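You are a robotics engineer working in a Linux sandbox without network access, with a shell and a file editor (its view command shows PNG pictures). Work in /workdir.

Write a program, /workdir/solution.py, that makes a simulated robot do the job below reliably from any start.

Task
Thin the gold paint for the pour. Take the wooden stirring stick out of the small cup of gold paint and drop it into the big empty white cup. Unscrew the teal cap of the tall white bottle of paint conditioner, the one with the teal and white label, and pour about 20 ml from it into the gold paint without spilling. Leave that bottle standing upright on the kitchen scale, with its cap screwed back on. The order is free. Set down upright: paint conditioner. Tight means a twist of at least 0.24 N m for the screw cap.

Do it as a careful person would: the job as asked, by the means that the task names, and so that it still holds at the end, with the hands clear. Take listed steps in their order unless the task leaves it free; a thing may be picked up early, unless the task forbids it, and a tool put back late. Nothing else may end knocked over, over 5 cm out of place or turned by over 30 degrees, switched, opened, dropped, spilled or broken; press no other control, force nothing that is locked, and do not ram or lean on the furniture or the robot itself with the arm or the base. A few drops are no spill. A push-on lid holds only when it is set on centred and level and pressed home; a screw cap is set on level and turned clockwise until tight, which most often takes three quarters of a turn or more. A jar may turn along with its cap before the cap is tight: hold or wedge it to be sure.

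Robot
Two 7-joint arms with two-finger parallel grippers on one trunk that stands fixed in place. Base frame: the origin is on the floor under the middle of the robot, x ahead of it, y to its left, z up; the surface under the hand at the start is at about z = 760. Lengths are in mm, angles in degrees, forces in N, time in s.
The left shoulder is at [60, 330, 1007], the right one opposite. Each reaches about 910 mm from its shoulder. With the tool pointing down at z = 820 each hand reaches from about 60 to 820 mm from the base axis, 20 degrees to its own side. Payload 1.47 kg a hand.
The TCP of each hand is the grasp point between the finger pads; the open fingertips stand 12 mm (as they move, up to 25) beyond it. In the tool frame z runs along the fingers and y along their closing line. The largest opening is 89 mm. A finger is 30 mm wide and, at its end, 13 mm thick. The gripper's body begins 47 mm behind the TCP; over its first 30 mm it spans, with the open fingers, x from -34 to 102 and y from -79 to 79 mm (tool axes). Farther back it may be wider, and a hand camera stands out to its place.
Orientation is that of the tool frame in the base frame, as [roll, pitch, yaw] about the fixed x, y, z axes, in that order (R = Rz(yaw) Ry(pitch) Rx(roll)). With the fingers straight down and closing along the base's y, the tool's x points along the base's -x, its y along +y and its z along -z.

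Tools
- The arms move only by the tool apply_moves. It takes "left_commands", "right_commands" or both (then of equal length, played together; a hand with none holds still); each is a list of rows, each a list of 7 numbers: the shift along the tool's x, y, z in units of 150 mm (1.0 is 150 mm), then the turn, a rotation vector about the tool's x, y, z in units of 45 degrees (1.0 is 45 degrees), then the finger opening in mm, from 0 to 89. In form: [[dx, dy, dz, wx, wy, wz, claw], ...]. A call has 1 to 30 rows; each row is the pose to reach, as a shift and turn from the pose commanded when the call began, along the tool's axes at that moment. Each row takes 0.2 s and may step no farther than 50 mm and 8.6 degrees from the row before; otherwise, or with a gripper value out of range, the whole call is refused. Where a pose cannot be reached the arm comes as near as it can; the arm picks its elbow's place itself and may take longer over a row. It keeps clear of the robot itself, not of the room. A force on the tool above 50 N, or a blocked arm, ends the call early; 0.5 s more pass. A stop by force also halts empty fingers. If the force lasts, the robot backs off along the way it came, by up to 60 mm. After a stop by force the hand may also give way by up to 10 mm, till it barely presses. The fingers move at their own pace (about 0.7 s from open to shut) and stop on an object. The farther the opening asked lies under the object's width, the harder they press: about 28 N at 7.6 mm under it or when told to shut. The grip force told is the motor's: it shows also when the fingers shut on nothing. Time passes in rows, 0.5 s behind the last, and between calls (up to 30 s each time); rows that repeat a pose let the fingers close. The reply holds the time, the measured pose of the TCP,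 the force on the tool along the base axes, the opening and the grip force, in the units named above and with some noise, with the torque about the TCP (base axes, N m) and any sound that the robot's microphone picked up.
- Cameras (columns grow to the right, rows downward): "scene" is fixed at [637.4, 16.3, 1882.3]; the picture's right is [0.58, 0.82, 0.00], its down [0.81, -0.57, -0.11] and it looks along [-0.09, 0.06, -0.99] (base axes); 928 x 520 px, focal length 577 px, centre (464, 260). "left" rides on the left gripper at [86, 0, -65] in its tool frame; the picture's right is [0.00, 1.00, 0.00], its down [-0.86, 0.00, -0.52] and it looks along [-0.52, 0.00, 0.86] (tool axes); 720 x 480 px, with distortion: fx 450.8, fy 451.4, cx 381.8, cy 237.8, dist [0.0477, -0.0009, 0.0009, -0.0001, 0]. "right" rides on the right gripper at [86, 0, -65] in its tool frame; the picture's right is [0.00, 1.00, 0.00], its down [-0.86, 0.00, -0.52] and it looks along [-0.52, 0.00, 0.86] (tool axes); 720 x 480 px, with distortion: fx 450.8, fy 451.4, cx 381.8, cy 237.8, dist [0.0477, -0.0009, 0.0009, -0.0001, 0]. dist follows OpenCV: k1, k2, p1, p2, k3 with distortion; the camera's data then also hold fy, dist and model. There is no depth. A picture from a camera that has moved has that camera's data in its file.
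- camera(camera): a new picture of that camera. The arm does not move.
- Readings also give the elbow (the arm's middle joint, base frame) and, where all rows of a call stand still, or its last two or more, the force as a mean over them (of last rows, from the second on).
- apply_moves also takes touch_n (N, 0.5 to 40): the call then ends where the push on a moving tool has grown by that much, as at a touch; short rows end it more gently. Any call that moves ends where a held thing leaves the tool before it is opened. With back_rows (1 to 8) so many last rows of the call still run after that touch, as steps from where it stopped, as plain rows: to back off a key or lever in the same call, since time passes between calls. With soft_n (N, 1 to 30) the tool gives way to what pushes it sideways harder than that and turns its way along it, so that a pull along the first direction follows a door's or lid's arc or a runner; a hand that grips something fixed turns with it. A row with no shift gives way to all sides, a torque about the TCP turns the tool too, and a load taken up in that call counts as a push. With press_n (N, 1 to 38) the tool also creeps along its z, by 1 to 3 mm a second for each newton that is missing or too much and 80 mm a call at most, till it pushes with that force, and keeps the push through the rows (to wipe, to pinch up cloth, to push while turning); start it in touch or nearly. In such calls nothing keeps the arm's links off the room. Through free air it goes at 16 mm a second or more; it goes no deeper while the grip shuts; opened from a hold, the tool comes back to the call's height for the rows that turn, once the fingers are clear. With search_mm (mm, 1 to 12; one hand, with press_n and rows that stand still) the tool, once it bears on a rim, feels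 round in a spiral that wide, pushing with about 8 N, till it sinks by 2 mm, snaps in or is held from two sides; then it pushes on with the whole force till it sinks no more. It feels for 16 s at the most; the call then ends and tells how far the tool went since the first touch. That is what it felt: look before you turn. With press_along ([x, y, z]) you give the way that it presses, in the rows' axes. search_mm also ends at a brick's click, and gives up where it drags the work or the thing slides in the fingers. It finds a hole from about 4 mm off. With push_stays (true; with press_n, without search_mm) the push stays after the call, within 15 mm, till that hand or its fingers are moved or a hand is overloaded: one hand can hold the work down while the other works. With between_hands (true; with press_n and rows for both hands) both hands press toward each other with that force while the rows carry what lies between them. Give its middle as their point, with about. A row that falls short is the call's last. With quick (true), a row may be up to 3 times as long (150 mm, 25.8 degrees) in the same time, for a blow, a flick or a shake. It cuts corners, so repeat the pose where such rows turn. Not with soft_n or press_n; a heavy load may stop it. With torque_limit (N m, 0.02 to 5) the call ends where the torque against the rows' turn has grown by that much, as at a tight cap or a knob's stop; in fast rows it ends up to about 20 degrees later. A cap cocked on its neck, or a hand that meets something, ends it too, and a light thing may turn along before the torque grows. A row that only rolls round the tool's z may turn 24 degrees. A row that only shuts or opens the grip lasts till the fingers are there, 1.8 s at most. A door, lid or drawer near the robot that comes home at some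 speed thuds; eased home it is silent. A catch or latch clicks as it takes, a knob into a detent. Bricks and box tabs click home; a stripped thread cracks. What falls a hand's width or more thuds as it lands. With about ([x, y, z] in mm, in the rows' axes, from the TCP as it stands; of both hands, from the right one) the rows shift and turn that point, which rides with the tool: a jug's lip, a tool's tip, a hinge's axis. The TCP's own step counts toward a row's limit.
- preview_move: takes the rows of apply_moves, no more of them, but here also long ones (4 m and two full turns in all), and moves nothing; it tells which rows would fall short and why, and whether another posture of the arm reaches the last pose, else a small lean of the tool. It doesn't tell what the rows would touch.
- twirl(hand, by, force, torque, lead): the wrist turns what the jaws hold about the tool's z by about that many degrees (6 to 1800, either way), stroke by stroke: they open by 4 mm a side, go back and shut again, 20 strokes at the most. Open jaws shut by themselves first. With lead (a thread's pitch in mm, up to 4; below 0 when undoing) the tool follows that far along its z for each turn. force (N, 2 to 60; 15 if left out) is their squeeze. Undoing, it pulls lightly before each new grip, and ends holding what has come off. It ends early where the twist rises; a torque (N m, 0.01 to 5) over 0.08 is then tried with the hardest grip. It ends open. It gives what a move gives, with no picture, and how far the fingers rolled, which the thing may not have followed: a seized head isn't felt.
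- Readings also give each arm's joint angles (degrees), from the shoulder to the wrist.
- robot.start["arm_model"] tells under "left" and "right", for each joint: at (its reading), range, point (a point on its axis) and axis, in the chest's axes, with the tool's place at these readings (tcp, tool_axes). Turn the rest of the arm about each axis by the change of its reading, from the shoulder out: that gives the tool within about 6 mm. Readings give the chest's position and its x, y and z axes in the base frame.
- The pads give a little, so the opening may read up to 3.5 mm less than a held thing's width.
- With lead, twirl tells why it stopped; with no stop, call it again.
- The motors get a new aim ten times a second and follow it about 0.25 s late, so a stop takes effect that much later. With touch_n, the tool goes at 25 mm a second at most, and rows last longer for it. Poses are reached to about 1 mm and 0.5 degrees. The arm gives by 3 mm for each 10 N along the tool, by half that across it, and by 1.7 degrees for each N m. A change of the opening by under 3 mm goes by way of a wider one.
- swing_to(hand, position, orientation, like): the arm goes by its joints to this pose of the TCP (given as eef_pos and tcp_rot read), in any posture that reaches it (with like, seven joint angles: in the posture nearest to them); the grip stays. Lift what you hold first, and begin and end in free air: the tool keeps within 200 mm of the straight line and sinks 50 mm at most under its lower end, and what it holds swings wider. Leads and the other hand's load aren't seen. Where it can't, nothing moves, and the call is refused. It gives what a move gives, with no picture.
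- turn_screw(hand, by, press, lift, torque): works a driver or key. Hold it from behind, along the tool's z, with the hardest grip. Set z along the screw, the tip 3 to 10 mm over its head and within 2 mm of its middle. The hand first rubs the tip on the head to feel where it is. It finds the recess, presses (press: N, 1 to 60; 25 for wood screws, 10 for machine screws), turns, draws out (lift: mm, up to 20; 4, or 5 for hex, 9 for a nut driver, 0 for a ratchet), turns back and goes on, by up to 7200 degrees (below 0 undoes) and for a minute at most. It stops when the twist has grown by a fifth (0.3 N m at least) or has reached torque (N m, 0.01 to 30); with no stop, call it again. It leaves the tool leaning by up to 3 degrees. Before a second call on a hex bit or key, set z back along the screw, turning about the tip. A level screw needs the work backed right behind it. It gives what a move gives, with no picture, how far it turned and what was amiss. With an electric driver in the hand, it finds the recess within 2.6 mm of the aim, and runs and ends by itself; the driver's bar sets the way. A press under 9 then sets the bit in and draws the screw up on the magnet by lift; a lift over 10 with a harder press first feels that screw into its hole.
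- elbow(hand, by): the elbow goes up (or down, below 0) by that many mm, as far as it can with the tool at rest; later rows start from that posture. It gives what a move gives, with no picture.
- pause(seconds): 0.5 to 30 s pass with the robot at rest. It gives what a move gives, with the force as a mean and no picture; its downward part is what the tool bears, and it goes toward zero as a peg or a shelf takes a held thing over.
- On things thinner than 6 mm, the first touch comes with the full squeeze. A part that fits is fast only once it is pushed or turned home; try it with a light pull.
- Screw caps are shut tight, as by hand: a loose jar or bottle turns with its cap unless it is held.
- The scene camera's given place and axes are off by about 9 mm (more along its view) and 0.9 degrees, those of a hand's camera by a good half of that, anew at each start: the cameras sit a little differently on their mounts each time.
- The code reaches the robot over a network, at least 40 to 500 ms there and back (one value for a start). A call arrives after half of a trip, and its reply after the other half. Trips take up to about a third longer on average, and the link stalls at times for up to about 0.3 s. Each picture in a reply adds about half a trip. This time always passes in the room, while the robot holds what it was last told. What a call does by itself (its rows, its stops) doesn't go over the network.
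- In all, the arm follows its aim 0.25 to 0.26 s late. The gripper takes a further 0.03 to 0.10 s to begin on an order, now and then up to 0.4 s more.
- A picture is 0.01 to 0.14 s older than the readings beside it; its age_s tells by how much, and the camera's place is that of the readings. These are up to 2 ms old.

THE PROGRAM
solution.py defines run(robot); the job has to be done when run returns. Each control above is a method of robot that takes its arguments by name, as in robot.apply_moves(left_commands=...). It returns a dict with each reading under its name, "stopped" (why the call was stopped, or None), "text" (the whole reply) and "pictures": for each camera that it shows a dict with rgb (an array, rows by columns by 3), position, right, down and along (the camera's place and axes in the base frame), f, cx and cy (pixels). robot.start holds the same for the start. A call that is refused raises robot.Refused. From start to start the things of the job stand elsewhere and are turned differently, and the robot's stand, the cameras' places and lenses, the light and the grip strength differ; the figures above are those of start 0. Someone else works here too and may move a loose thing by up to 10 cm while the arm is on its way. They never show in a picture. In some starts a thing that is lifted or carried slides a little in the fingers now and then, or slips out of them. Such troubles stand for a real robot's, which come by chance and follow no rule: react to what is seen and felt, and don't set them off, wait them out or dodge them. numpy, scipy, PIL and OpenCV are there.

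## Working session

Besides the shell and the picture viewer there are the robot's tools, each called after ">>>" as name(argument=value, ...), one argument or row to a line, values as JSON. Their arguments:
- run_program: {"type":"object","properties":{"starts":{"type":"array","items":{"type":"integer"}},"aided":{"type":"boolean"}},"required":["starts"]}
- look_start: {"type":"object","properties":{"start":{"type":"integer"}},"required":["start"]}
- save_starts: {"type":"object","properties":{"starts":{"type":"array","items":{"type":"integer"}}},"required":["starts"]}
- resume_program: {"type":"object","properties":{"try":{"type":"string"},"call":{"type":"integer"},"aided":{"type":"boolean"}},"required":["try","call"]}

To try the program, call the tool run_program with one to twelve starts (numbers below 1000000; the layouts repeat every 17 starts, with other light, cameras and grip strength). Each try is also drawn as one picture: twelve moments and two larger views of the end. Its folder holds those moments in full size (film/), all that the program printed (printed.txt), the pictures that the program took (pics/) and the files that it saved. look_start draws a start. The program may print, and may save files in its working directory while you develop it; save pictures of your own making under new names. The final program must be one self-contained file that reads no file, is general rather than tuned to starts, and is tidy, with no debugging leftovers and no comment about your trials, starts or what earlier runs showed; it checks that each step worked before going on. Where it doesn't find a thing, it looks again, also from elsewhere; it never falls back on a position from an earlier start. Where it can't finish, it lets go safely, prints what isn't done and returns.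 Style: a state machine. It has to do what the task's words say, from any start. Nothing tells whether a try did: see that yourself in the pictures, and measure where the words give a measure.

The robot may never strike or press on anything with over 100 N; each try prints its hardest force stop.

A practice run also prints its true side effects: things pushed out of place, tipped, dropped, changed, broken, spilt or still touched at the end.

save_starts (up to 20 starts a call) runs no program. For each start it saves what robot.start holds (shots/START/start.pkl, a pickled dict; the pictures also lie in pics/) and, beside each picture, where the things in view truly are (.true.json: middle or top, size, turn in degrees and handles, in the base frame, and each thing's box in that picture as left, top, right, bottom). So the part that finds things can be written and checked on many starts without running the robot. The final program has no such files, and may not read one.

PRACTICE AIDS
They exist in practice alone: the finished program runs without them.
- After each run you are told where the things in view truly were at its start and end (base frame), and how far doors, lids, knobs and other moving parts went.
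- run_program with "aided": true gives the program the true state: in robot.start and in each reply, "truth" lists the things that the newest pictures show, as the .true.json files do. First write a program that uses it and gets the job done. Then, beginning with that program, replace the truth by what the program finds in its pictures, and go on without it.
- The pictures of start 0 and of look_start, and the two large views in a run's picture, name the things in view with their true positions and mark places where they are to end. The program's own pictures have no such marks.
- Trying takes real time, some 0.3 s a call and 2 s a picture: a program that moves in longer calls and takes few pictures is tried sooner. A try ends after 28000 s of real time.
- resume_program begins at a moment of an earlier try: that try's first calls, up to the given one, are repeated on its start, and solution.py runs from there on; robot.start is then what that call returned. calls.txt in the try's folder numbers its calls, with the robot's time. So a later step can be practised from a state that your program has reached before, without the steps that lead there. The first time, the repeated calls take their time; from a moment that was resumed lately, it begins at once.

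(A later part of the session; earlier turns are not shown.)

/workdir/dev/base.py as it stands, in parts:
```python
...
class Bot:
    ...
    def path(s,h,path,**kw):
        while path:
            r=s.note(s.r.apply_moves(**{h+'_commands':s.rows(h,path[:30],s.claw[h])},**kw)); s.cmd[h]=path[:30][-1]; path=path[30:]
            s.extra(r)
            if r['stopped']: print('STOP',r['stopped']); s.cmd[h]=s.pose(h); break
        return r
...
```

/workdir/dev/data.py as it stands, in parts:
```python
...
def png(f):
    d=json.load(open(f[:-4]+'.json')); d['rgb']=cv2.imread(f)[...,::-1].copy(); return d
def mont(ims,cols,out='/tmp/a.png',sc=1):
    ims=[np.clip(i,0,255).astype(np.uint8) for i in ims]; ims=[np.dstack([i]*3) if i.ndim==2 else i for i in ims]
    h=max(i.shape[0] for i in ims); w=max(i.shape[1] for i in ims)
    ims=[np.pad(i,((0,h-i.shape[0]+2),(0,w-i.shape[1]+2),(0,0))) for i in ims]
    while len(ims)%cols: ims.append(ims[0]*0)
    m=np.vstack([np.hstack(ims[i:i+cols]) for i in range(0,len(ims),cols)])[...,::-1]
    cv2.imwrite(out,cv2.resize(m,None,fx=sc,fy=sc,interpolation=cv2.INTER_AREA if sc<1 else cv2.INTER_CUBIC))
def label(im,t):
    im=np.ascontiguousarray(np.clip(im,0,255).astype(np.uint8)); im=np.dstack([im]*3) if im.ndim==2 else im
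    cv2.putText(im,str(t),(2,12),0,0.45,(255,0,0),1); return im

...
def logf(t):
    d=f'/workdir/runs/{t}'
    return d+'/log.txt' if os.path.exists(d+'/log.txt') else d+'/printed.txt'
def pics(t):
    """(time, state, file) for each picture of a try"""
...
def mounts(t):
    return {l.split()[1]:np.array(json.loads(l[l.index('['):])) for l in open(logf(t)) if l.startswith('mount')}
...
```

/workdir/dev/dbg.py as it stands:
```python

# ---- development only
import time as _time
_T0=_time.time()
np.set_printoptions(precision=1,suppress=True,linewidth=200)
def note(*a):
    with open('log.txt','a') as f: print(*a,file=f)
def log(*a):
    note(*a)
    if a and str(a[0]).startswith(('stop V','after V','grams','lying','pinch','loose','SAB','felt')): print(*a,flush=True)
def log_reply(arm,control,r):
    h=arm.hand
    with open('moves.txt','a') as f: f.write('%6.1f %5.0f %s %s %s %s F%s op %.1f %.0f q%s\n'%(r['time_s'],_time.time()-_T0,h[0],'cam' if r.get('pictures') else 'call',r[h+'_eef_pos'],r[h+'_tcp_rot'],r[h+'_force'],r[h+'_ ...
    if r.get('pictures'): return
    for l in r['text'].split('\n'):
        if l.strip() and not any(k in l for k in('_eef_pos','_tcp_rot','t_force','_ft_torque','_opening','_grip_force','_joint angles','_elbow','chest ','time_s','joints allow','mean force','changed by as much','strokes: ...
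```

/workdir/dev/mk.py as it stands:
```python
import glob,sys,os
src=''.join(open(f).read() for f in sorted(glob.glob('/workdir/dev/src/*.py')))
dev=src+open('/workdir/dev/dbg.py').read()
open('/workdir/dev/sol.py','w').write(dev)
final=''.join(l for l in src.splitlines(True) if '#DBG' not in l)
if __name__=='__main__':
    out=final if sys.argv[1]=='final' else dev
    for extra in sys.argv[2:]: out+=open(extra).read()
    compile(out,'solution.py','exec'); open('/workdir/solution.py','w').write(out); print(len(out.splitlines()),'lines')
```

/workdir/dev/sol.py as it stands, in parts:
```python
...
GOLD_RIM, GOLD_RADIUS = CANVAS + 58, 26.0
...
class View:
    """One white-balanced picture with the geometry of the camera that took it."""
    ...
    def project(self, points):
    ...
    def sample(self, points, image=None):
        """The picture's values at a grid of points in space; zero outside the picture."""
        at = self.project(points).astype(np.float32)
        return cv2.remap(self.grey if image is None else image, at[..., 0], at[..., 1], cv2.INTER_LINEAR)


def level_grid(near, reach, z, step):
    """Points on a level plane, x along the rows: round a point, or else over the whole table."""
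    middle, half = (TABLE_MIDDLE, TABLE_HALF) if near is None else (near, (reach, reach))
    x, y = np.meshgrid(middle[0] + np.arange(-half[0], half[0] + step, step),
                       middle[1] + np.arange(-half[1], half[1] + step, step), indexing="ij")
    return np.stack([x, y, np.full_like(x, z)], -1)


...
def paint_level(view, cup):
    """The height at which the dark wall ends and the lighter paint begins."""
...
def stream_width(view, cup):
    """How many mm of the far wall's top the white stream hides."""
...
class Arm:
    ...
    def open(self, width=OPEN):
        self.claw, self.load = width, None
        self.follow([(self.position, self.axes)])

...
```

```bash
cd /workdir/runs; for d in 019_*; do echo "## $d"; grep -E '^(set down|band|aim|== pour)' $d/log.txt | sed -E 's/np.float64//g; s/[()]//g; s/set down \[[^]]* ([0-9.]+) ?\] ([0-9.]+)/SD \1(\2)/; s/aim \[[^]]*\] (\[[^]]*\]).*/aim\1/; s/band (True|False)? ?\[([0-9.]+), ([0-9.]+), ([0-9.]+), ([0-9.]+), ([0-9.]+).*/b:\2,\3,\4,\5,\6/; s/== pour.*/P/' | tr '\n' ' '; echo; done
```

```text
## 019_start0
b:0.0,0.0,0.0,0.0,0.0 SD 908.5(85.0) P b:0.0,0.0,0.0,0.0,0.0 SD 905.7(82.4) P b:0.0,0.0,0.0,0.0,0.0 SD 905.8(82.4) P b:0.0,0.0,0.0,0.0,0.0 SD 912.6(82.5) P b:0.0,0.0,0.0,0.0,0.0 b:0.0,0.0,0.0,0.0,0.0 aim[-96.2   2.3  -2. ] b:0.0,0.0,0.0,0.0,0.0 SD 910.3(82.2) 
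## 019_start104
b:1.0,1.0,1.0,1.0,0.7 SD 906.6(82.9) P b:1.0,1.0,0.94,0.37,0.0 b:1.0,0.97,0.84,0.36,0.0 aim[-92.8   3.5  -2.2] b:1.0,1.0,0.92,0.33,0.0 SD 912.8(82.2) 
## 019_start105
b:1.0,1.0,1.0,1.0,1.0 SD 907.2(85.1) P b:1.0,1.0,1.0,1.0,1.0 b:0.97,0.83,0.81,0.86,1.0 aim[-96.6   1.9  -0.3] b:1.0,1.0,1.0,1.0,1.0 SD 908.5(84.9) 
## 019_start108
b:0.24,0.36,0.58,1.0,1.0 SD 907.4(83.5) P b:0.0,0.0,0.0,0.0,0.0 SD 924.1(82.4) P b:0.8,0.05,0.0,0.0,0.0 b:0.81,0.03,0.0,0.0,0.0 aim[-84.3   2.6   1.6] b:0.0,0.0,0.0,0.0,0.0 SD 925.1(83.0) 
## 019_start109
b:0.0,0.0,0.0,0.0,0.0 SD 906.1(82.2) P b:0.0,0.0,0.0,0.0,0.0 SD 906.2(82.5) P b:0.0,0.0,0.0,0.0,0.0 SD 911.8(82.6) b:0.0,0.0,0.0,0.0,0.0 SD 906.1(82.7) P b:0.0,0.0,0.0,0.0,0.0 SD 917.6(82.8) P b:0.0,0.0,0.0,0.0,0.0 b:0.0,0.0,0.0,0.0,0.0 aim[-91.7   2.6  -1.1] b:0.0,0.02,0.1,0.0,0.0 SD 918.3(82.9) 
## 019_start110
b:1.0,1.0,1.0,1.0,0.98 SD 913.6(82.0) P b:1.0,1.0,1.0,1.0,1.0 b:1.0,0.97,0.95,0.95,1.0 aim[-93.    2.7  -3. ] b:1.0,1.0,1.0,1.0,1.0 SD 913.7(82.6) 
## 019_start200
b:1.0,1.0,1.0,1.0,0.52 SD 905.7(85.3) P b:1.0,1.0,1.0,1.0,1.0 b:0.93,0.86,0.84,0.96,1.0 aim[-98.2   2.9  -2. ] b:1.0,1.0,1.0,1.0,1.0 SD 906.5(84.7) P b:1.0,1.0,1.0,1.0,0.71 b:0.98,0.87,0.84,0.94,0.72 aim[-97.2   2.2  -2.6] b:1.0,1.0,1.0,1.0,0.71 SD 906.6(84.8) 
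## 019_start201
b:0.0,0.0,0.0,0.0,0.0 SD 906.3(85.1) b:0.0,0.0,0.0,0.07,0.2 SD 905.9(85.5) P b:0.0,0.0,0.0,0.0,0.0 SD 914.6(83.1) P b:0.0,0.0,0.0,0.0,0.01 SD 910.2(82.7) P b:0.0,0.0,0.0,0.0,0.0 SD 911.5(82.7) P b:0.0,0.0,0.0,0.0,0.0 b:0.0,0.0,0.0,0.0,0.0 aim[-99.3   3.    0.6] b:0.0,0.0,0.0,0.0,0.0 SD 911.1(82.1) 
## 019_start202
b:0.0,0.0,0.0,0.0,0.0 SD 906.2(85.1) P b:0.0,0.0,0.0,0.0,0.0 SD 908.3(84.6) P b:0.0,0.0,0.0,0.0,0.0 SD 909.(83.8) P b:0.0,0.0,0.0,0.0,0.0 SD 908.2(82.5) P b:0.0,0.0,0.0,0.0,0.0 b:0.0,0.0,0.0,0.0,0.0 aim[-99.6   4.    1.1] b:0.0,0.0,0.0,0.0,0.0 SD 906.4(82.9) 
## 019_start203
b:1.0,1.0,1.0,1.0,1.0 SD 905.1(83.1) P b:0.99,1.0,1.0,1.0,1.0 b:1.0,0.93,0.85,0.87,1.0 aim[-94.5   3.3  -5.1] b:1.0,1.0,1.0,1.0,1.0 SD 910.4(82.5) 
## 019_start204
b:0.8,0.81,0.83,0.84,0.85 SD 906.3(84.5) P b:0.0,0.0,0.0,0.2,0.45 SD 906.4(84.6) P b:0.0,0.0,0.01,0.23,0.5 SD 906.5(85.1) P b:0.02,0.13,0.26,0.46,0.83 SD 906.3(84.7) P b:0.02,0.13,0.26,0.46,0.83 b:0.02,0.13,0.26,0.46,0.83 aim[-98.7   3.2  -2.2] b:0.12,0.24,0.36,0.81,0.84 SD 906.4(84.6) 
## 019_start205
b:0.0,0.0,0.0,0.0,0.0 SD 906.2(85.2) P b:0.0,0.0,0.0,0.0,0.0 SD 906.(85.1) P b:0.0,0.0,0.0,0.0,0.0 SD 906.(85.0) P b:0.0,0.0,0.0,0.0,0.0 SD 906.3(85.3) P b:0.0,0.0,0.0,0.0,0.0 b:0.0,0.0,0.0,0.0,0.0 aim[-98.4   1.7   0.8] b:0.0,0.0,0.0,0.0,0.0 SD 906.7(85.1) 
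```

```bash
cd /workdir/dev; cat > t23.py <<'E'
import mk
from sol import *
from data import *
ims=[]
for t in sorted(os.path.basename(d) for d in glob.glob('/workdir/runs/019_*')):
    P=[x for x in pics(t) if x[1] in('set_on_scale','pour') and 'left' in x[2]]
    for tm,s,f in P[:3]+P[-1:]:
        p=png(f); ims.append(label(cv2.resize(p['rgb'],None,fx=.27,fy=.27,interpolation=cv2.INTER_AREA),t[9:]+' '+s[:4]))
mont(ims,8)
E
python3 t23.py
```

```text
(no output)
```

View /tmp/a.png

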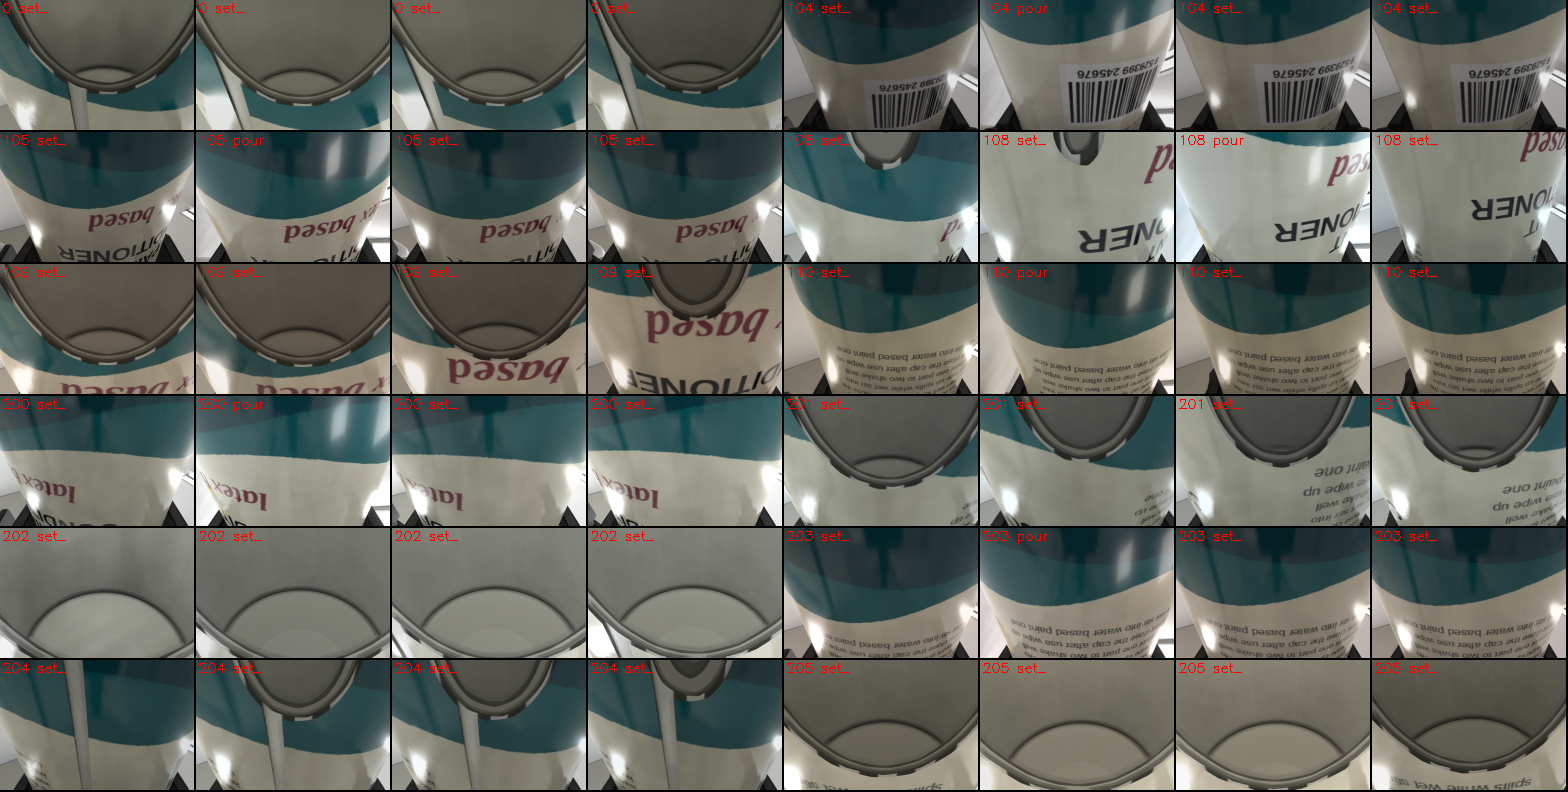

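```bash
cd /workdir/runs; for d in 019_start201 019_start202 019_start108 019_start203 019_start204 019_start0; do echo "## $d"; python3 - $d <<'E'
import sys,re,json
prev=None;out=[]
for l in open(sys.argv[1]+'/moves.txt'):
    w=l.split()
    if w[2]!='l' or w[3]=='cam': continue
    a=[json.loads(x) for x in re.findall(r'\[[^\]]*\]',l)]; op,g=map(float,re.search(r'op (\S+) (\S+)',l).groups())
    if prev is None or abs(op-prev)>0.35:
        out.append('%s:%.1f/%.0f(%.0f,%.0f,%.0f)'%(w[0],op,g,*a[0]) if op<88 else '| ')
        prev=op
print(' '.join(out))
E
done
```

```text
## 019_start201
|  111.8:85.1/28(443,420,888) |  144.9:85.6/28(540,20,906) |  219.5:85.1/28(540,20,906) |  252.1:85.5/27(541,22,906) |  272.7:85.2/27(538,20,906) 297.4:84.7/26(772,229,974) 304.9:84.1/24(874,182,973) 306.4:83.1/28(842,198,972) |  342.5:83.2/28(537,18,906) 388.5:82.7/26(577,55,976) |  411.7:82.7/28(542,18,906) |  476.9:82.7/28(540,18,905) 555.6:82.0/28(550,33,976) |  593.9:82.8/28(539,20,907) | 
## 019_start202
|  107.4:85.1/28(403,188,888) |  136.5:84.6/28(539,20,906) |  197.4:84.9/28(539,20,906) |  266.9:84.7/28(540,20,908) 310.8:83.8/26(635,105,972) |  337.5:84.0/28(540,19,906) 361.3:83.2/26(762,214,973) 362.2:82.5/24(773,226,973) |  408.5:82.9/28(538,19,906) |  535.1:82.8/28(540,19,906) | 
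## 019_start108
|  102.4:84.2/28(338,164,888) 105.1:83.5/26(363,135,944) |  132.0:83.5/28(490,-33,905) |  204.7:83.8/28(490,-33,905) 217.8:82.4/25(489,-32,939) |  272.9:83.0/28(488,-30,906) |  389.2:82.7/28(489,-31,906) | 
## 019_start203
|  120.5:83.1/28(386,250,887) |  154.5:82.7/28(486,-30,905) |  231.1:82.5/28(487,-32,905) |  371.8:82.9/28(488,-29,906) | 
## 019_start204
|  130.8:84.5/28(487,176,888) |  162.9:84.8/28(535,21,906) |  247.0:84.6/27(536,19,906) |  328.4:85.1/28(536,20,906) |  406.0:84.7/28(537,19,907) |  487.7:84.6/28(536,20,906) |  624.9:84.6/28(540,22,906) | 
## 019_start0
|  115.0:85.2/28(485,176,888) |  146.5:85.1/28(538,19,905) |  258.7:82.4/28(540,17,905) |  329.8:82.9/28(536,19,906) 370.7:82.4/27(722,182,972) |  405.4:83.0/28(535,21,905) 429.5:82.5/28(731,191,972) |  478.7:82.7/28(536,18,907) 521.3:82.2/28(917,172,901) |  612.6:82.6/28(537,19,906) | 
```

```bash
cd /workdir/runs; for t in 019_start200 019_start205 019_start108; do echo "## $t"; grep -E "^(gold|spout|aim)" $t/log.txt | cut -c1-70 | uniq -w 12; grep -E "^(dose|stop|after|grams)" $t/log.txt | cut -c1-82; done; grep -h "^gold" 019*/log.txt | cut -c1-50; grep -B1 -A6 "== unscrew" 019_start0/log.txt | cut -c1-230;  grep -A12 "== screw_on" 019_start104/log.txt | cut -c1-230 | head -30
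```

```text
## 019_start200
gold [824.1 -18.7 858. ] level 831.875 stick (array([ 784.6,  -46. ,  
spout [821.4 -20.3 858. ] -32.71442345451925
aim [821.5 -20.2 858. ] [-98.2   2.9  -2. ] 0.98613155
spout [821.6 -20.7 858. ] -32.7314381450137
aim [821.6 -20.7 858. ] [-97.2   2.2  -2.6] 0.9849763
grams [624, 624]
dose t 266.4 tilt 84.60 is 84.50 V 3.1 r 0.0 w 2.33 [-98.2   2.9  -2. ] 0.79
dose t 268.0 tilt 84.60 is 84.50 V -13.2 r 0.0 w 2.30 [-98.2   2.9  -2. ] 0.91
dose t 269.5 tilt 84.60 is 84.50 V 10.2 r 2.2 w 2.88 [-98.2   2.9  -2. ] 0.83
dose t 271.1 tilt 84.60 is 84.50 V 11.0 r 3.0 w 0.00 [-98.2   2.9  -2. ] 0.78
dose t 272.3 tilt 84.05 is 84.20 V 12.3 r 4.0 w 2.07 [-98.2   2.9  -2. ] 0.85
stop V 12.3 r 4.0 period 1.5 rem 0.8 after 6 s
after V 12.7
grams [610, 610]
dose t 355.2 tilt 83.90 is 84.00 V 14.8 r 0.0 w 2.31 [-97.2   2.2  -2.6] 0.87
dose t 356.8 tilt 83.90 is 83.90 V 14.8 r 0.0 w 0.74 [-97.2   2.2  -2.6] 0.83
dose t 358.4 tilt 83.90 is 83.90 V 16.4 r 0.5 w 0.13 [-97.2   2.2  -2.6] 0.82
dose t 359.6 tilt 84.35 is 84.40 V 17.7 r 0.7 w 2.01 [-97.2   2.2  -2.6] 0.86
stop V 17.7 r 0.7 period 1.6 rem 0.1 after 4 s
after V 18.6
grams [603, 603]
grams [607, 607]
## 019_start205
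gold [823.1  29.9 858. ] level 831.25 stick (array([ 783.2,    2.8,  8
spout [820.8  27.8 858. ] -33.66816028487065
spout [820.7  27.8 858. ] -33.670963887028584
spout [820.6  28.1 858. ] -33.65322327685724
spout [820.7  28.2 858. ] -33.64725967598871
aim [820.8  28.2 858. ] [-98.4   1.7   0.8] 0.98610365
grams [625, 625]
grams [624, 624]
grams [624, 624]
grams [624, 624]
dose t 448.3 tilt 84.60 is 84.80 V 3.2 r 0.0 w 3.24 [-98.4   1.7   0.8] 0.77
dose t 449.6 tilt 84.60 is 84.80 V 9.5 r 4.0 w 3.31 [-98.4   1.7   0.8] 0.75
dose t 450.9 tilt 84.60 is 84.80 V 14.9 r 4.0 w 2.92 [-98.4   1.7   0.8] 0.78
stop V 14.9 r 4.0 period 1.3 rem 0.3 after 3 s
after V 14.0
grams [607, 607]
grams [611, 611]
## 019_start108
gold [824.6  31.4 858. ] level 831.75 stick (array([ 784.7,    4.2,  8
spout [824.3  30.7 858. ] -33.37563861700774
spout [824.2  30.7 858. ] -33.37787036359592
aim [824.2  30.7 858. ] [-84.3   2.6   1.6] 0.98112327
grams [624, 624]
grams [624, 624]
dose t 314.1 tilt 83.20 is 83.50 V -0.2 r 0.0 w 0.67 [-84.3   2.6   1.6] 0.86
dose t 315.4 tilt 83.20 is 83.40 V 1.3 r 1.2 w 0.82 [-84.3   2.6   1.6] 0.85
dose t 316.6 tilt 83.20 is 83.40 V 2.5 r 1.1 w 1.20 [-84.3   2.6   1.6] 0.84
dose t 318.0 tilt 83.20 is 83.40 V 4.0 r 1.1 w 0.94 [-84.3   2.6   1.6] 0.84
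dose t 319.2 tilt 83.20 is 83.40 V 4.0 r 0.8 w 1.26 [-84.3   2.6   1.6] 0.86
dose t 320.2 tilt 83.85 is 83.40 V 6.0 r 0.9 w 1.00 [-84.3   2.6   1.6] 0.82
dose t 321.7 tilt 83.85 is 83.40 V 6.8 r 0.8 w 0.97 [-84.3   2.6   1.6] 0.88
dose t 322.9 tilt 83.85 is 83.40 V 7.6 r 0.8 w 0.56 [-84.3   2.6   1.6] 0.84
dose t 323.9 tilt 83.85 is 83.90 V 8.4 r 0.8 w 1.35 [-84.3   2.6   1.6] 0.81
dose t 325.2 tilt 83.85 is 83.90 V 9.6 r 0.8 w 2.07 [-84.3   2.6   1.6] 0.79
dose t 326.5 tilt 83.85 is 83.90 V 10.8 r 0.8 w 0.05 [-84.3   2.6   1.6] 0.79
dose t 327.8 tilt 83.85 is 83.90 V 10.8 r 0.7 w 0.04 [-84.3   2.6   1.6] 0.79
dose t 328.9 tilt 84.35 is 84.70 V 11.6 r 0.5 w 4.51 [-84.3   2.6   1.6] 0.73
dose t 330.2 tilt 84.35 is 84.70 V 15.4 r 1.2 w 3.11 [-84.3   2.6   1.6] 0.73
dose t 331.5 tilt 84.35 is 84.70 V 19.6 r 2.5 w 1.80 [-84.3   2.6   1.6] 0.71
stop V 19.6 r 2.5 period 1.3 rem -0.8 after 17 s
after V 18.8
grams [603, 603]
grams [607, 607]
gold [873.7  82.1 858. ] level 831.625 stick (arra
gold [824.9  32.3 858. ] level 832.0 stick (array(
gold [773.9  31.6 858. ] level 831.75 stick (array
gold [824.6  31.4 858. ] level 831.75 stick (array
gold [873.2  31.2 858. ] level 831.125 stick (arra
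gold [824.4  82.9 858. ] level 831.75 stick (array
gold [824.1 -18.7 858. ] level 831.875 stick (arra
gold [873.8  82.1 858. ] level 832.375 stick (arra
gold [874.9  81.6 858. ] level 832.0 stick (array(
gold [824.   33.1 858. ] level 831.5 stick (array(
gold [873.4  82.  858. ] level 831.875 stick (arra
gold [823.1  29.9 858. ] level 831.25 stick (array
set down [538.2  19.7 908.5] 85.0
== unscrew 134.7
cap [ 537.1   19.6 1000. ] [ 538.1   20.4 1002. ]
hold [ 0.7 -1.  -2.6]
   >> 216.3 fingers rolled: -542.0
   >> 216.3 stopped: the twist at the wrist rose to the torque asked for
== unscrew 216.3
cap [ 535.9   16.7 1000. ] [ 539.    19.  1006.1]
== put_cap_down 231.4
cap down [ 606.2 -140.   784.6]
== weigh 244.2
grams [624, 624]
== carry_to_paint 255.5
== screw_on 338.4
hold [ 0.  -0.  -6.8]
mouth [489.8 -30.7 997. ] 0.96516055 held (array([ 0.7, -0.2,  0.9,  0.1]), 0.6914936765619689) [0.2 0.  7.1] [489.6 -29.1 905.8]
== put_cap_down 347.6
cap down [ 458.  -189.3  784.7]
== take_cap 359.4
cap [ 459.2 -188.6  778. ] [ 460.  -188.2  779.3]
== screw_on 369.9
mouth [489.9 -30.5 997. ] 0.91215837 held (array([ 1.1, -0.2,  6.3, -0. ]), 0.5794200868587879) [0.6 0.  7.7] [489.6 -29.1 905.8]
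touched True [ 0.2 -0.1  0.1]
== tighten 383.3
   >> 410.8 fingers rolled: 321.0
   >> 410.8 stopped: the twist at the wrist rose to the torque asked for
cap [ 490.   -30.6 1000. ] [ 490.9  -29.8 1001.6]
tight 1001.6013192451554 1001.6102489500086
== clear_hands 416.9
grams [608, 608]
```

```bash
cd /workdir/dev; for d in ../runs/012_* ../runs/015_* ../runs/019_*; do f=$d/log.txt; [ -f $f ] || f=$d/printed.txt; grep "^mouth" $f | sed -E 's/.*held \(array\((\[[^]]*\])\), [0-9.]+\) (\[[^]]*\]).*/\1 \2/' | sed "s/^/${d:8} /" ; done | awk '{printf "%s | ", $0; if (NR%3==0) print ""}'
cat > t24.py <<'E'
import mk
from sol import *
from data import *
ims=[]
for t,cup,lo,hi in(('019_start200',[821.5,-20.2,858],264,273),('019_start205',[820.8,28.2,858],444,454)):
    P=[x for x in pics(t) if lo<x[0]<hi and 'right' in x[2]][:6]
    for tm,s,f in P:
        p=png(f); v=View(p,mounts(t)['right']); c=v.project(np.array(cup)).astype(int)
        ims.append(label(v.rgb[c[1]-120:c[1]+90,c[0]-120:c[0]+120],'%.1f L%.1f w%.1f'%(tm,paint_level(v,np.array(cup)),stream_width(v,np.array(cup)))))
mont(ims,6)
E
python3 t24.py
```

```text
012_start17 [1. , 1.3, 5.7, 4.1] [ 0.1 -0.   7.9] | 012_start21 [ 0.4, -0.2,  6.8,  1.1] [ 0.4 -0.   8. ] | 012_start22 [ 1.6, -0.1,  7.5,  1.2] [0.6 0.  8.7] | 
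012_start23 [ 0.8, -0.7,  5.2,  1.4] [-0.1  0.   7. ] | 012_start24 [1. , 0.1, 5.5, 0. ] [ 0.3 -0.   6.9] | 012_start25 [ 1.3,  0.9,  4.7, -0.1] [0.2 0.  6.8] | 
012_start26 [ 0.1,  0.5,  6.7, -0. ] [-0.4  0.   8.1] | 012_start27 [0.2, 0. , 5.4, 0.7] [ 0.1 -0.   7. ] | 012_start28 [-0. ,  1.1,  6.5, -0.7] [-0.4 -0.   7.5] | 
012_start29 [-0.5,  1.1,  4.7,  0.8] [-0.2 -0.   8.7] | 012_start32 [-0.1,  0. ,  7.1, -0.6] [-0.   0.   7.2] | 012_start33 [1.2, 1.2, 4.8, 3.3] [ 0.3 -0.   7.3] | 
015_start100 [-0.1, -0.9,  7. ,  0.8] [-0.1  0.   6.8] | 015_start105 [-2. ,  0.2,  7.4,  0.2] [-1.5  0.   7.8] | 015_start106 [ 0.8, -0.3,  6.6,  0.4] [-0.4 -0.   7.4] | 
015_start110 [ 0.7, -0.4,  6.9, -0.7] [ 0.1 -0.   7.8] | 019_start0 [ 1.1,  0.1,  7.1, -0. ] [ 0.6 -0.   7.3] | 019_start104 [ 0.7, -0.2,  0.9,  0.1] [0.2 0.  7.1] | 
019_start104 [ 1.1, -0.2,  6.3, -0. ] [0.6 0.  7.7] | 019_start105 [-2.5,  0.1,  9.2,  0.4] [-1.   0.   8.3] | 019_start108 [0.6, 0.8, 6. , 0.5] [0.4 0.  6.9] | 
019_start109 [ 0.8,  0.1,  6.2, -1.3] [ 0.  -0.   6.9] | 019_start110 [ 0. , -0.5,  8.2, -0.6] [ 0.3 -0.   7.9] | 019_start200 [-0.8,  0.4,  6.6,  1. ] [-0.4 -0.   6.9] | 
019_start201 [-1. , -0. ,  7.4,  0.7] [-0.8  0.   8. ] | 019_start202 [-0. ,  1.1,  1.3, -1.1] [ 0.  -0.   6.9] | 019_start203 [ 0.6, -0.5,  2. , -0.3] [-1.1  0.   7. ] | 
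019_start204 [ 1.1, -0.3,  6. , -0.4] [0.5 0.  7. ] | 019_start205 [-0.1,  0.6,  4.8,  0.8] [-0.5  0.   6.6] | 
```

View /tmp/a.png

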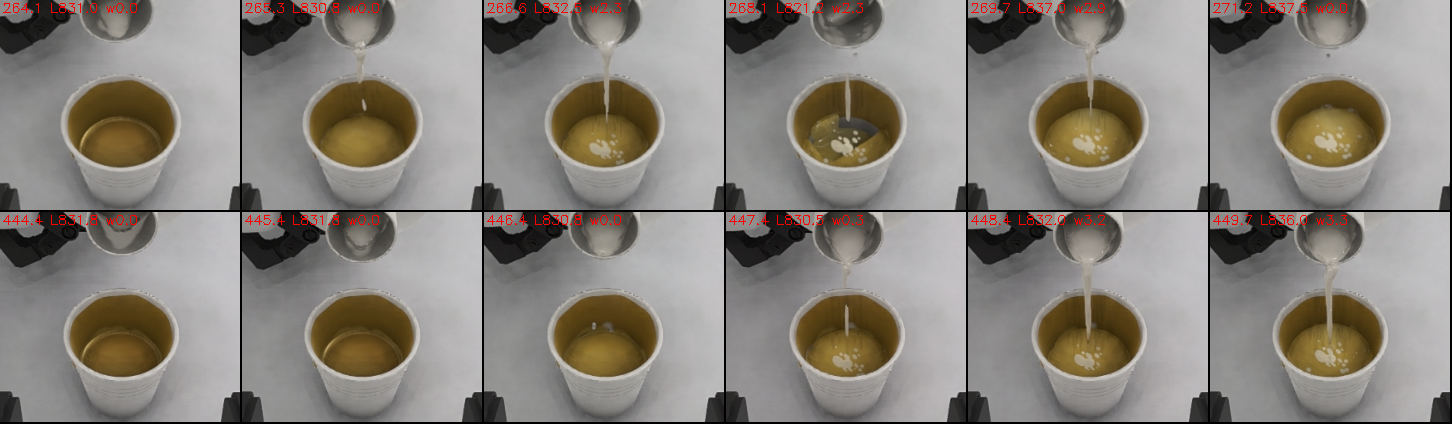

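```bash
cd /workdir/dev; cat > t25.py <<'E'
import mk
from sol import *
from data import *
def white_area(view,cup):
    grid=level_grid(cup,GOLD_RADIUS,cup[2],0.4)
    inside=np.linalg.norm(grid-cup,axis=2)<GOLD_RADIUS-4
    c=view.sample(grid,cv2.GaussianBlur(view.rgb,(0,0),0.6))[inside]
    return np.clip((c[:,2]/np.maximum(c[:,0],1)-0.62)/0.2,0,1).sum()*0.16
for t in sorted(os.path.basename(d) for d in glob.glob('/workdir/runs/019_*')):
    L=open(logf(t)).read().split('\n')
    aims=[l for l in L if l.startswith('aim')]; cup=np.array(re.findall(r'\[([^\]]*)\]',aims[-1])[0].split(),float)
    ds=[float(l.split()[2]) for l in L if l.startswith('dose')]
    firsts=[d for i,d in enumerate(ds) if i==0 or d-ds[i-1]>10]
    for t0 in firsts:
        P=[x for x in pics(t) if t0-14<x[0]<t0+4 and 'right' in x[2] and x[1]=='pour']
        o=[]
        for tm,s,f in P:
            v=View(png(f),mounts(t)['right']); o.append(('*' if 0<=tm-t0<0.9 else '')+'%.1f/%.1f'%(white_area(v,cup),stream_width(v,cup)))
        print(t[9:],' '.join(o))
E
python3 t25.py
```

```text
0 0.0/0.0 0.0/0.0 0.0/0.0 0.0/0.0 0.0/0.0 0.0/0.0 0.0/0.0 0.0/0.0 *57.0/2.1 43.6/2.1 41.3/0.2
104 0.0/0.0 0.0/0.0 0.0/0.0 0.0/0.0 0.0/0.0 0.0/0.0 0.0/0.0 0.0/0.0 *44.7/0.7 37.8/1.3 38.7/0.0
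105 0.0/0.0 0.0/0.0 0.0/0.0 0.0/0.0 0.0/0.0 0.0/0.0 0.0/0.0 *32.8/2.8 41.8/1.4 36.6/0.0
108 0.0/0.0 0.0/0.0 0.0/0.0 0.0/0.0 0.0/0.0 0.0/0.0 0.0/0.0 *9.9/0.7 37.5/0.8 38.1/1.2 3.2/0.9
109 0.0/0.0 0.0/0.0 0.0/0.0 0.0/0.0 0.0/0.0 0.0/0.0 0.0/0.0 *1.4/0.7 33.4/0.0
110 0.0/0.0 0.0/0.0 0.0/0.0 0.0/0.0 0.0/0.0 0.0/0.0 0.0/0.0 *12.1/0.4 34.0/0.1 37.3/0.0
200 0.0/0.0 0.0/0.0 0.0/0.0 0.0/0.0 0.0/0.0 0.0/0.0 0.0/0.0 0.0/0.0 5.4/0.0 *63.8/2.3 206.2/2.3 66.9/2.8
200 57.3/0.0 *78.9/2.3 67.9/0.7 81.2/0.1
201 0.0/0.0 0.0/0.0 0.0/0.0 0.0/0.0 0.0/0.0 0.0/0.0 0.0/0.0 0.0/0.0 *34.7/0.6 38.8/0.0 34.4/0.0
202 0.0/0.0 0.0/0.0 0.0/0.0 0.0/0.0 0.0/0.0 0.0/0.0 0.0/0.0 *14.6/1.6 70.9/0.6 90.2/1.7
203 0.0/0.0 0.0/0.0 0.0/0.0 0.0/0.0 0.0/0.0 0.0/0.0 0.0/0.0 *24.9/2.6 59.8/2.3
204 0.0/0.0 0.0/0.0 0.0/0.0 0.0/0.0 0.0/0.0 0.0/0.0 0.0/0.0 *82.5/1.8 45.8/0.5
205 0.0/0.0 0.0/0.0 0.0/0.0 0.0/0.0 0.0/0.0 0.0/0.0 0.0/0.0 9.6/0.0 48.7/0.3 *77.8/3.2 85.3/3.3 78.2/2.9
```

```bash
cd /workdir/runs; for d in 019_start104 019_start109 019_start201; do echo "## $d"; for t in $(grep "== recover_bottle" $d/log.txt | awk '{print $3}'); do awk -v a=$t '$1>=a-7.5 && $1<=a+0.1' $d/moves.txt | grep " l call" | cut -c1-110 | sed -E 's/\] \[[^]]*\] F/] F/'; echo; done; done; grep -n "slipped" -B3 011_start0/printed.txt | cut -c1-160 | head
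```

```text
## 019_start104
  98.3   302 l call [413.9, 377.4, 888.3] F[0.4, -0.6, -0.1] op 88.7 0 q[-14, 27, -36, 139
 101.1   311 l call [427.8, 347.2, 888.0] F[0.0, -0.1, -0.1] op 88.7 0 q[-9, 25, -35, 14
 102.3   316 l call [428.3, 347.7, 888.8] F[2.4, 1.1, 4.1] op 84.2 28 q[-9, 24, -35, 142
 103.5   320 l call [427.9, 346.6, 924.8] F[0.3, 0.4, -6.1] op 84.2 27 q[-8, 16, -37, 14
 104.9   325 l call [428.7, 348.7, 947.9] F[-3.7, -0.7, 10.7] op 67.0 26 q[-7, 12, -38, 14

## 019_start109
 401.1   805 l call [537.9, -30.7, 940.2] F[-0.3, -1.4, 0.0] op 83.0 28 q[26, 17, 0, 134, 1
 402.4   809 l call [538.1, -30.6, 940.2] F[-0.5, -0.7, 0.1] op 83.0 28 q[26, 17, 0, 134, 1

## 019_start201
 233.0   516 l call [538.2, 20.8, 941.9] F[0.3, -1.2, 2.2] op 85.1 28 q[16, 12, 4, 140, 141
 234.1   519 l call [538.2, 20.9, 941.9] F[1.0, -2.0, 3.2] op 85.1 28 q[16, 13, 4, 140, 141

22-== carry_to_paint 218.4
23-spout [872.5  81.5 858. ] -24.99560644041837
24-   >> 237.9 stopped in row 11 (left hand): the held thing left the tool; the commanded pose is now the measured one
25:carry_to_paint: the bottle slipped out of the fingers
```

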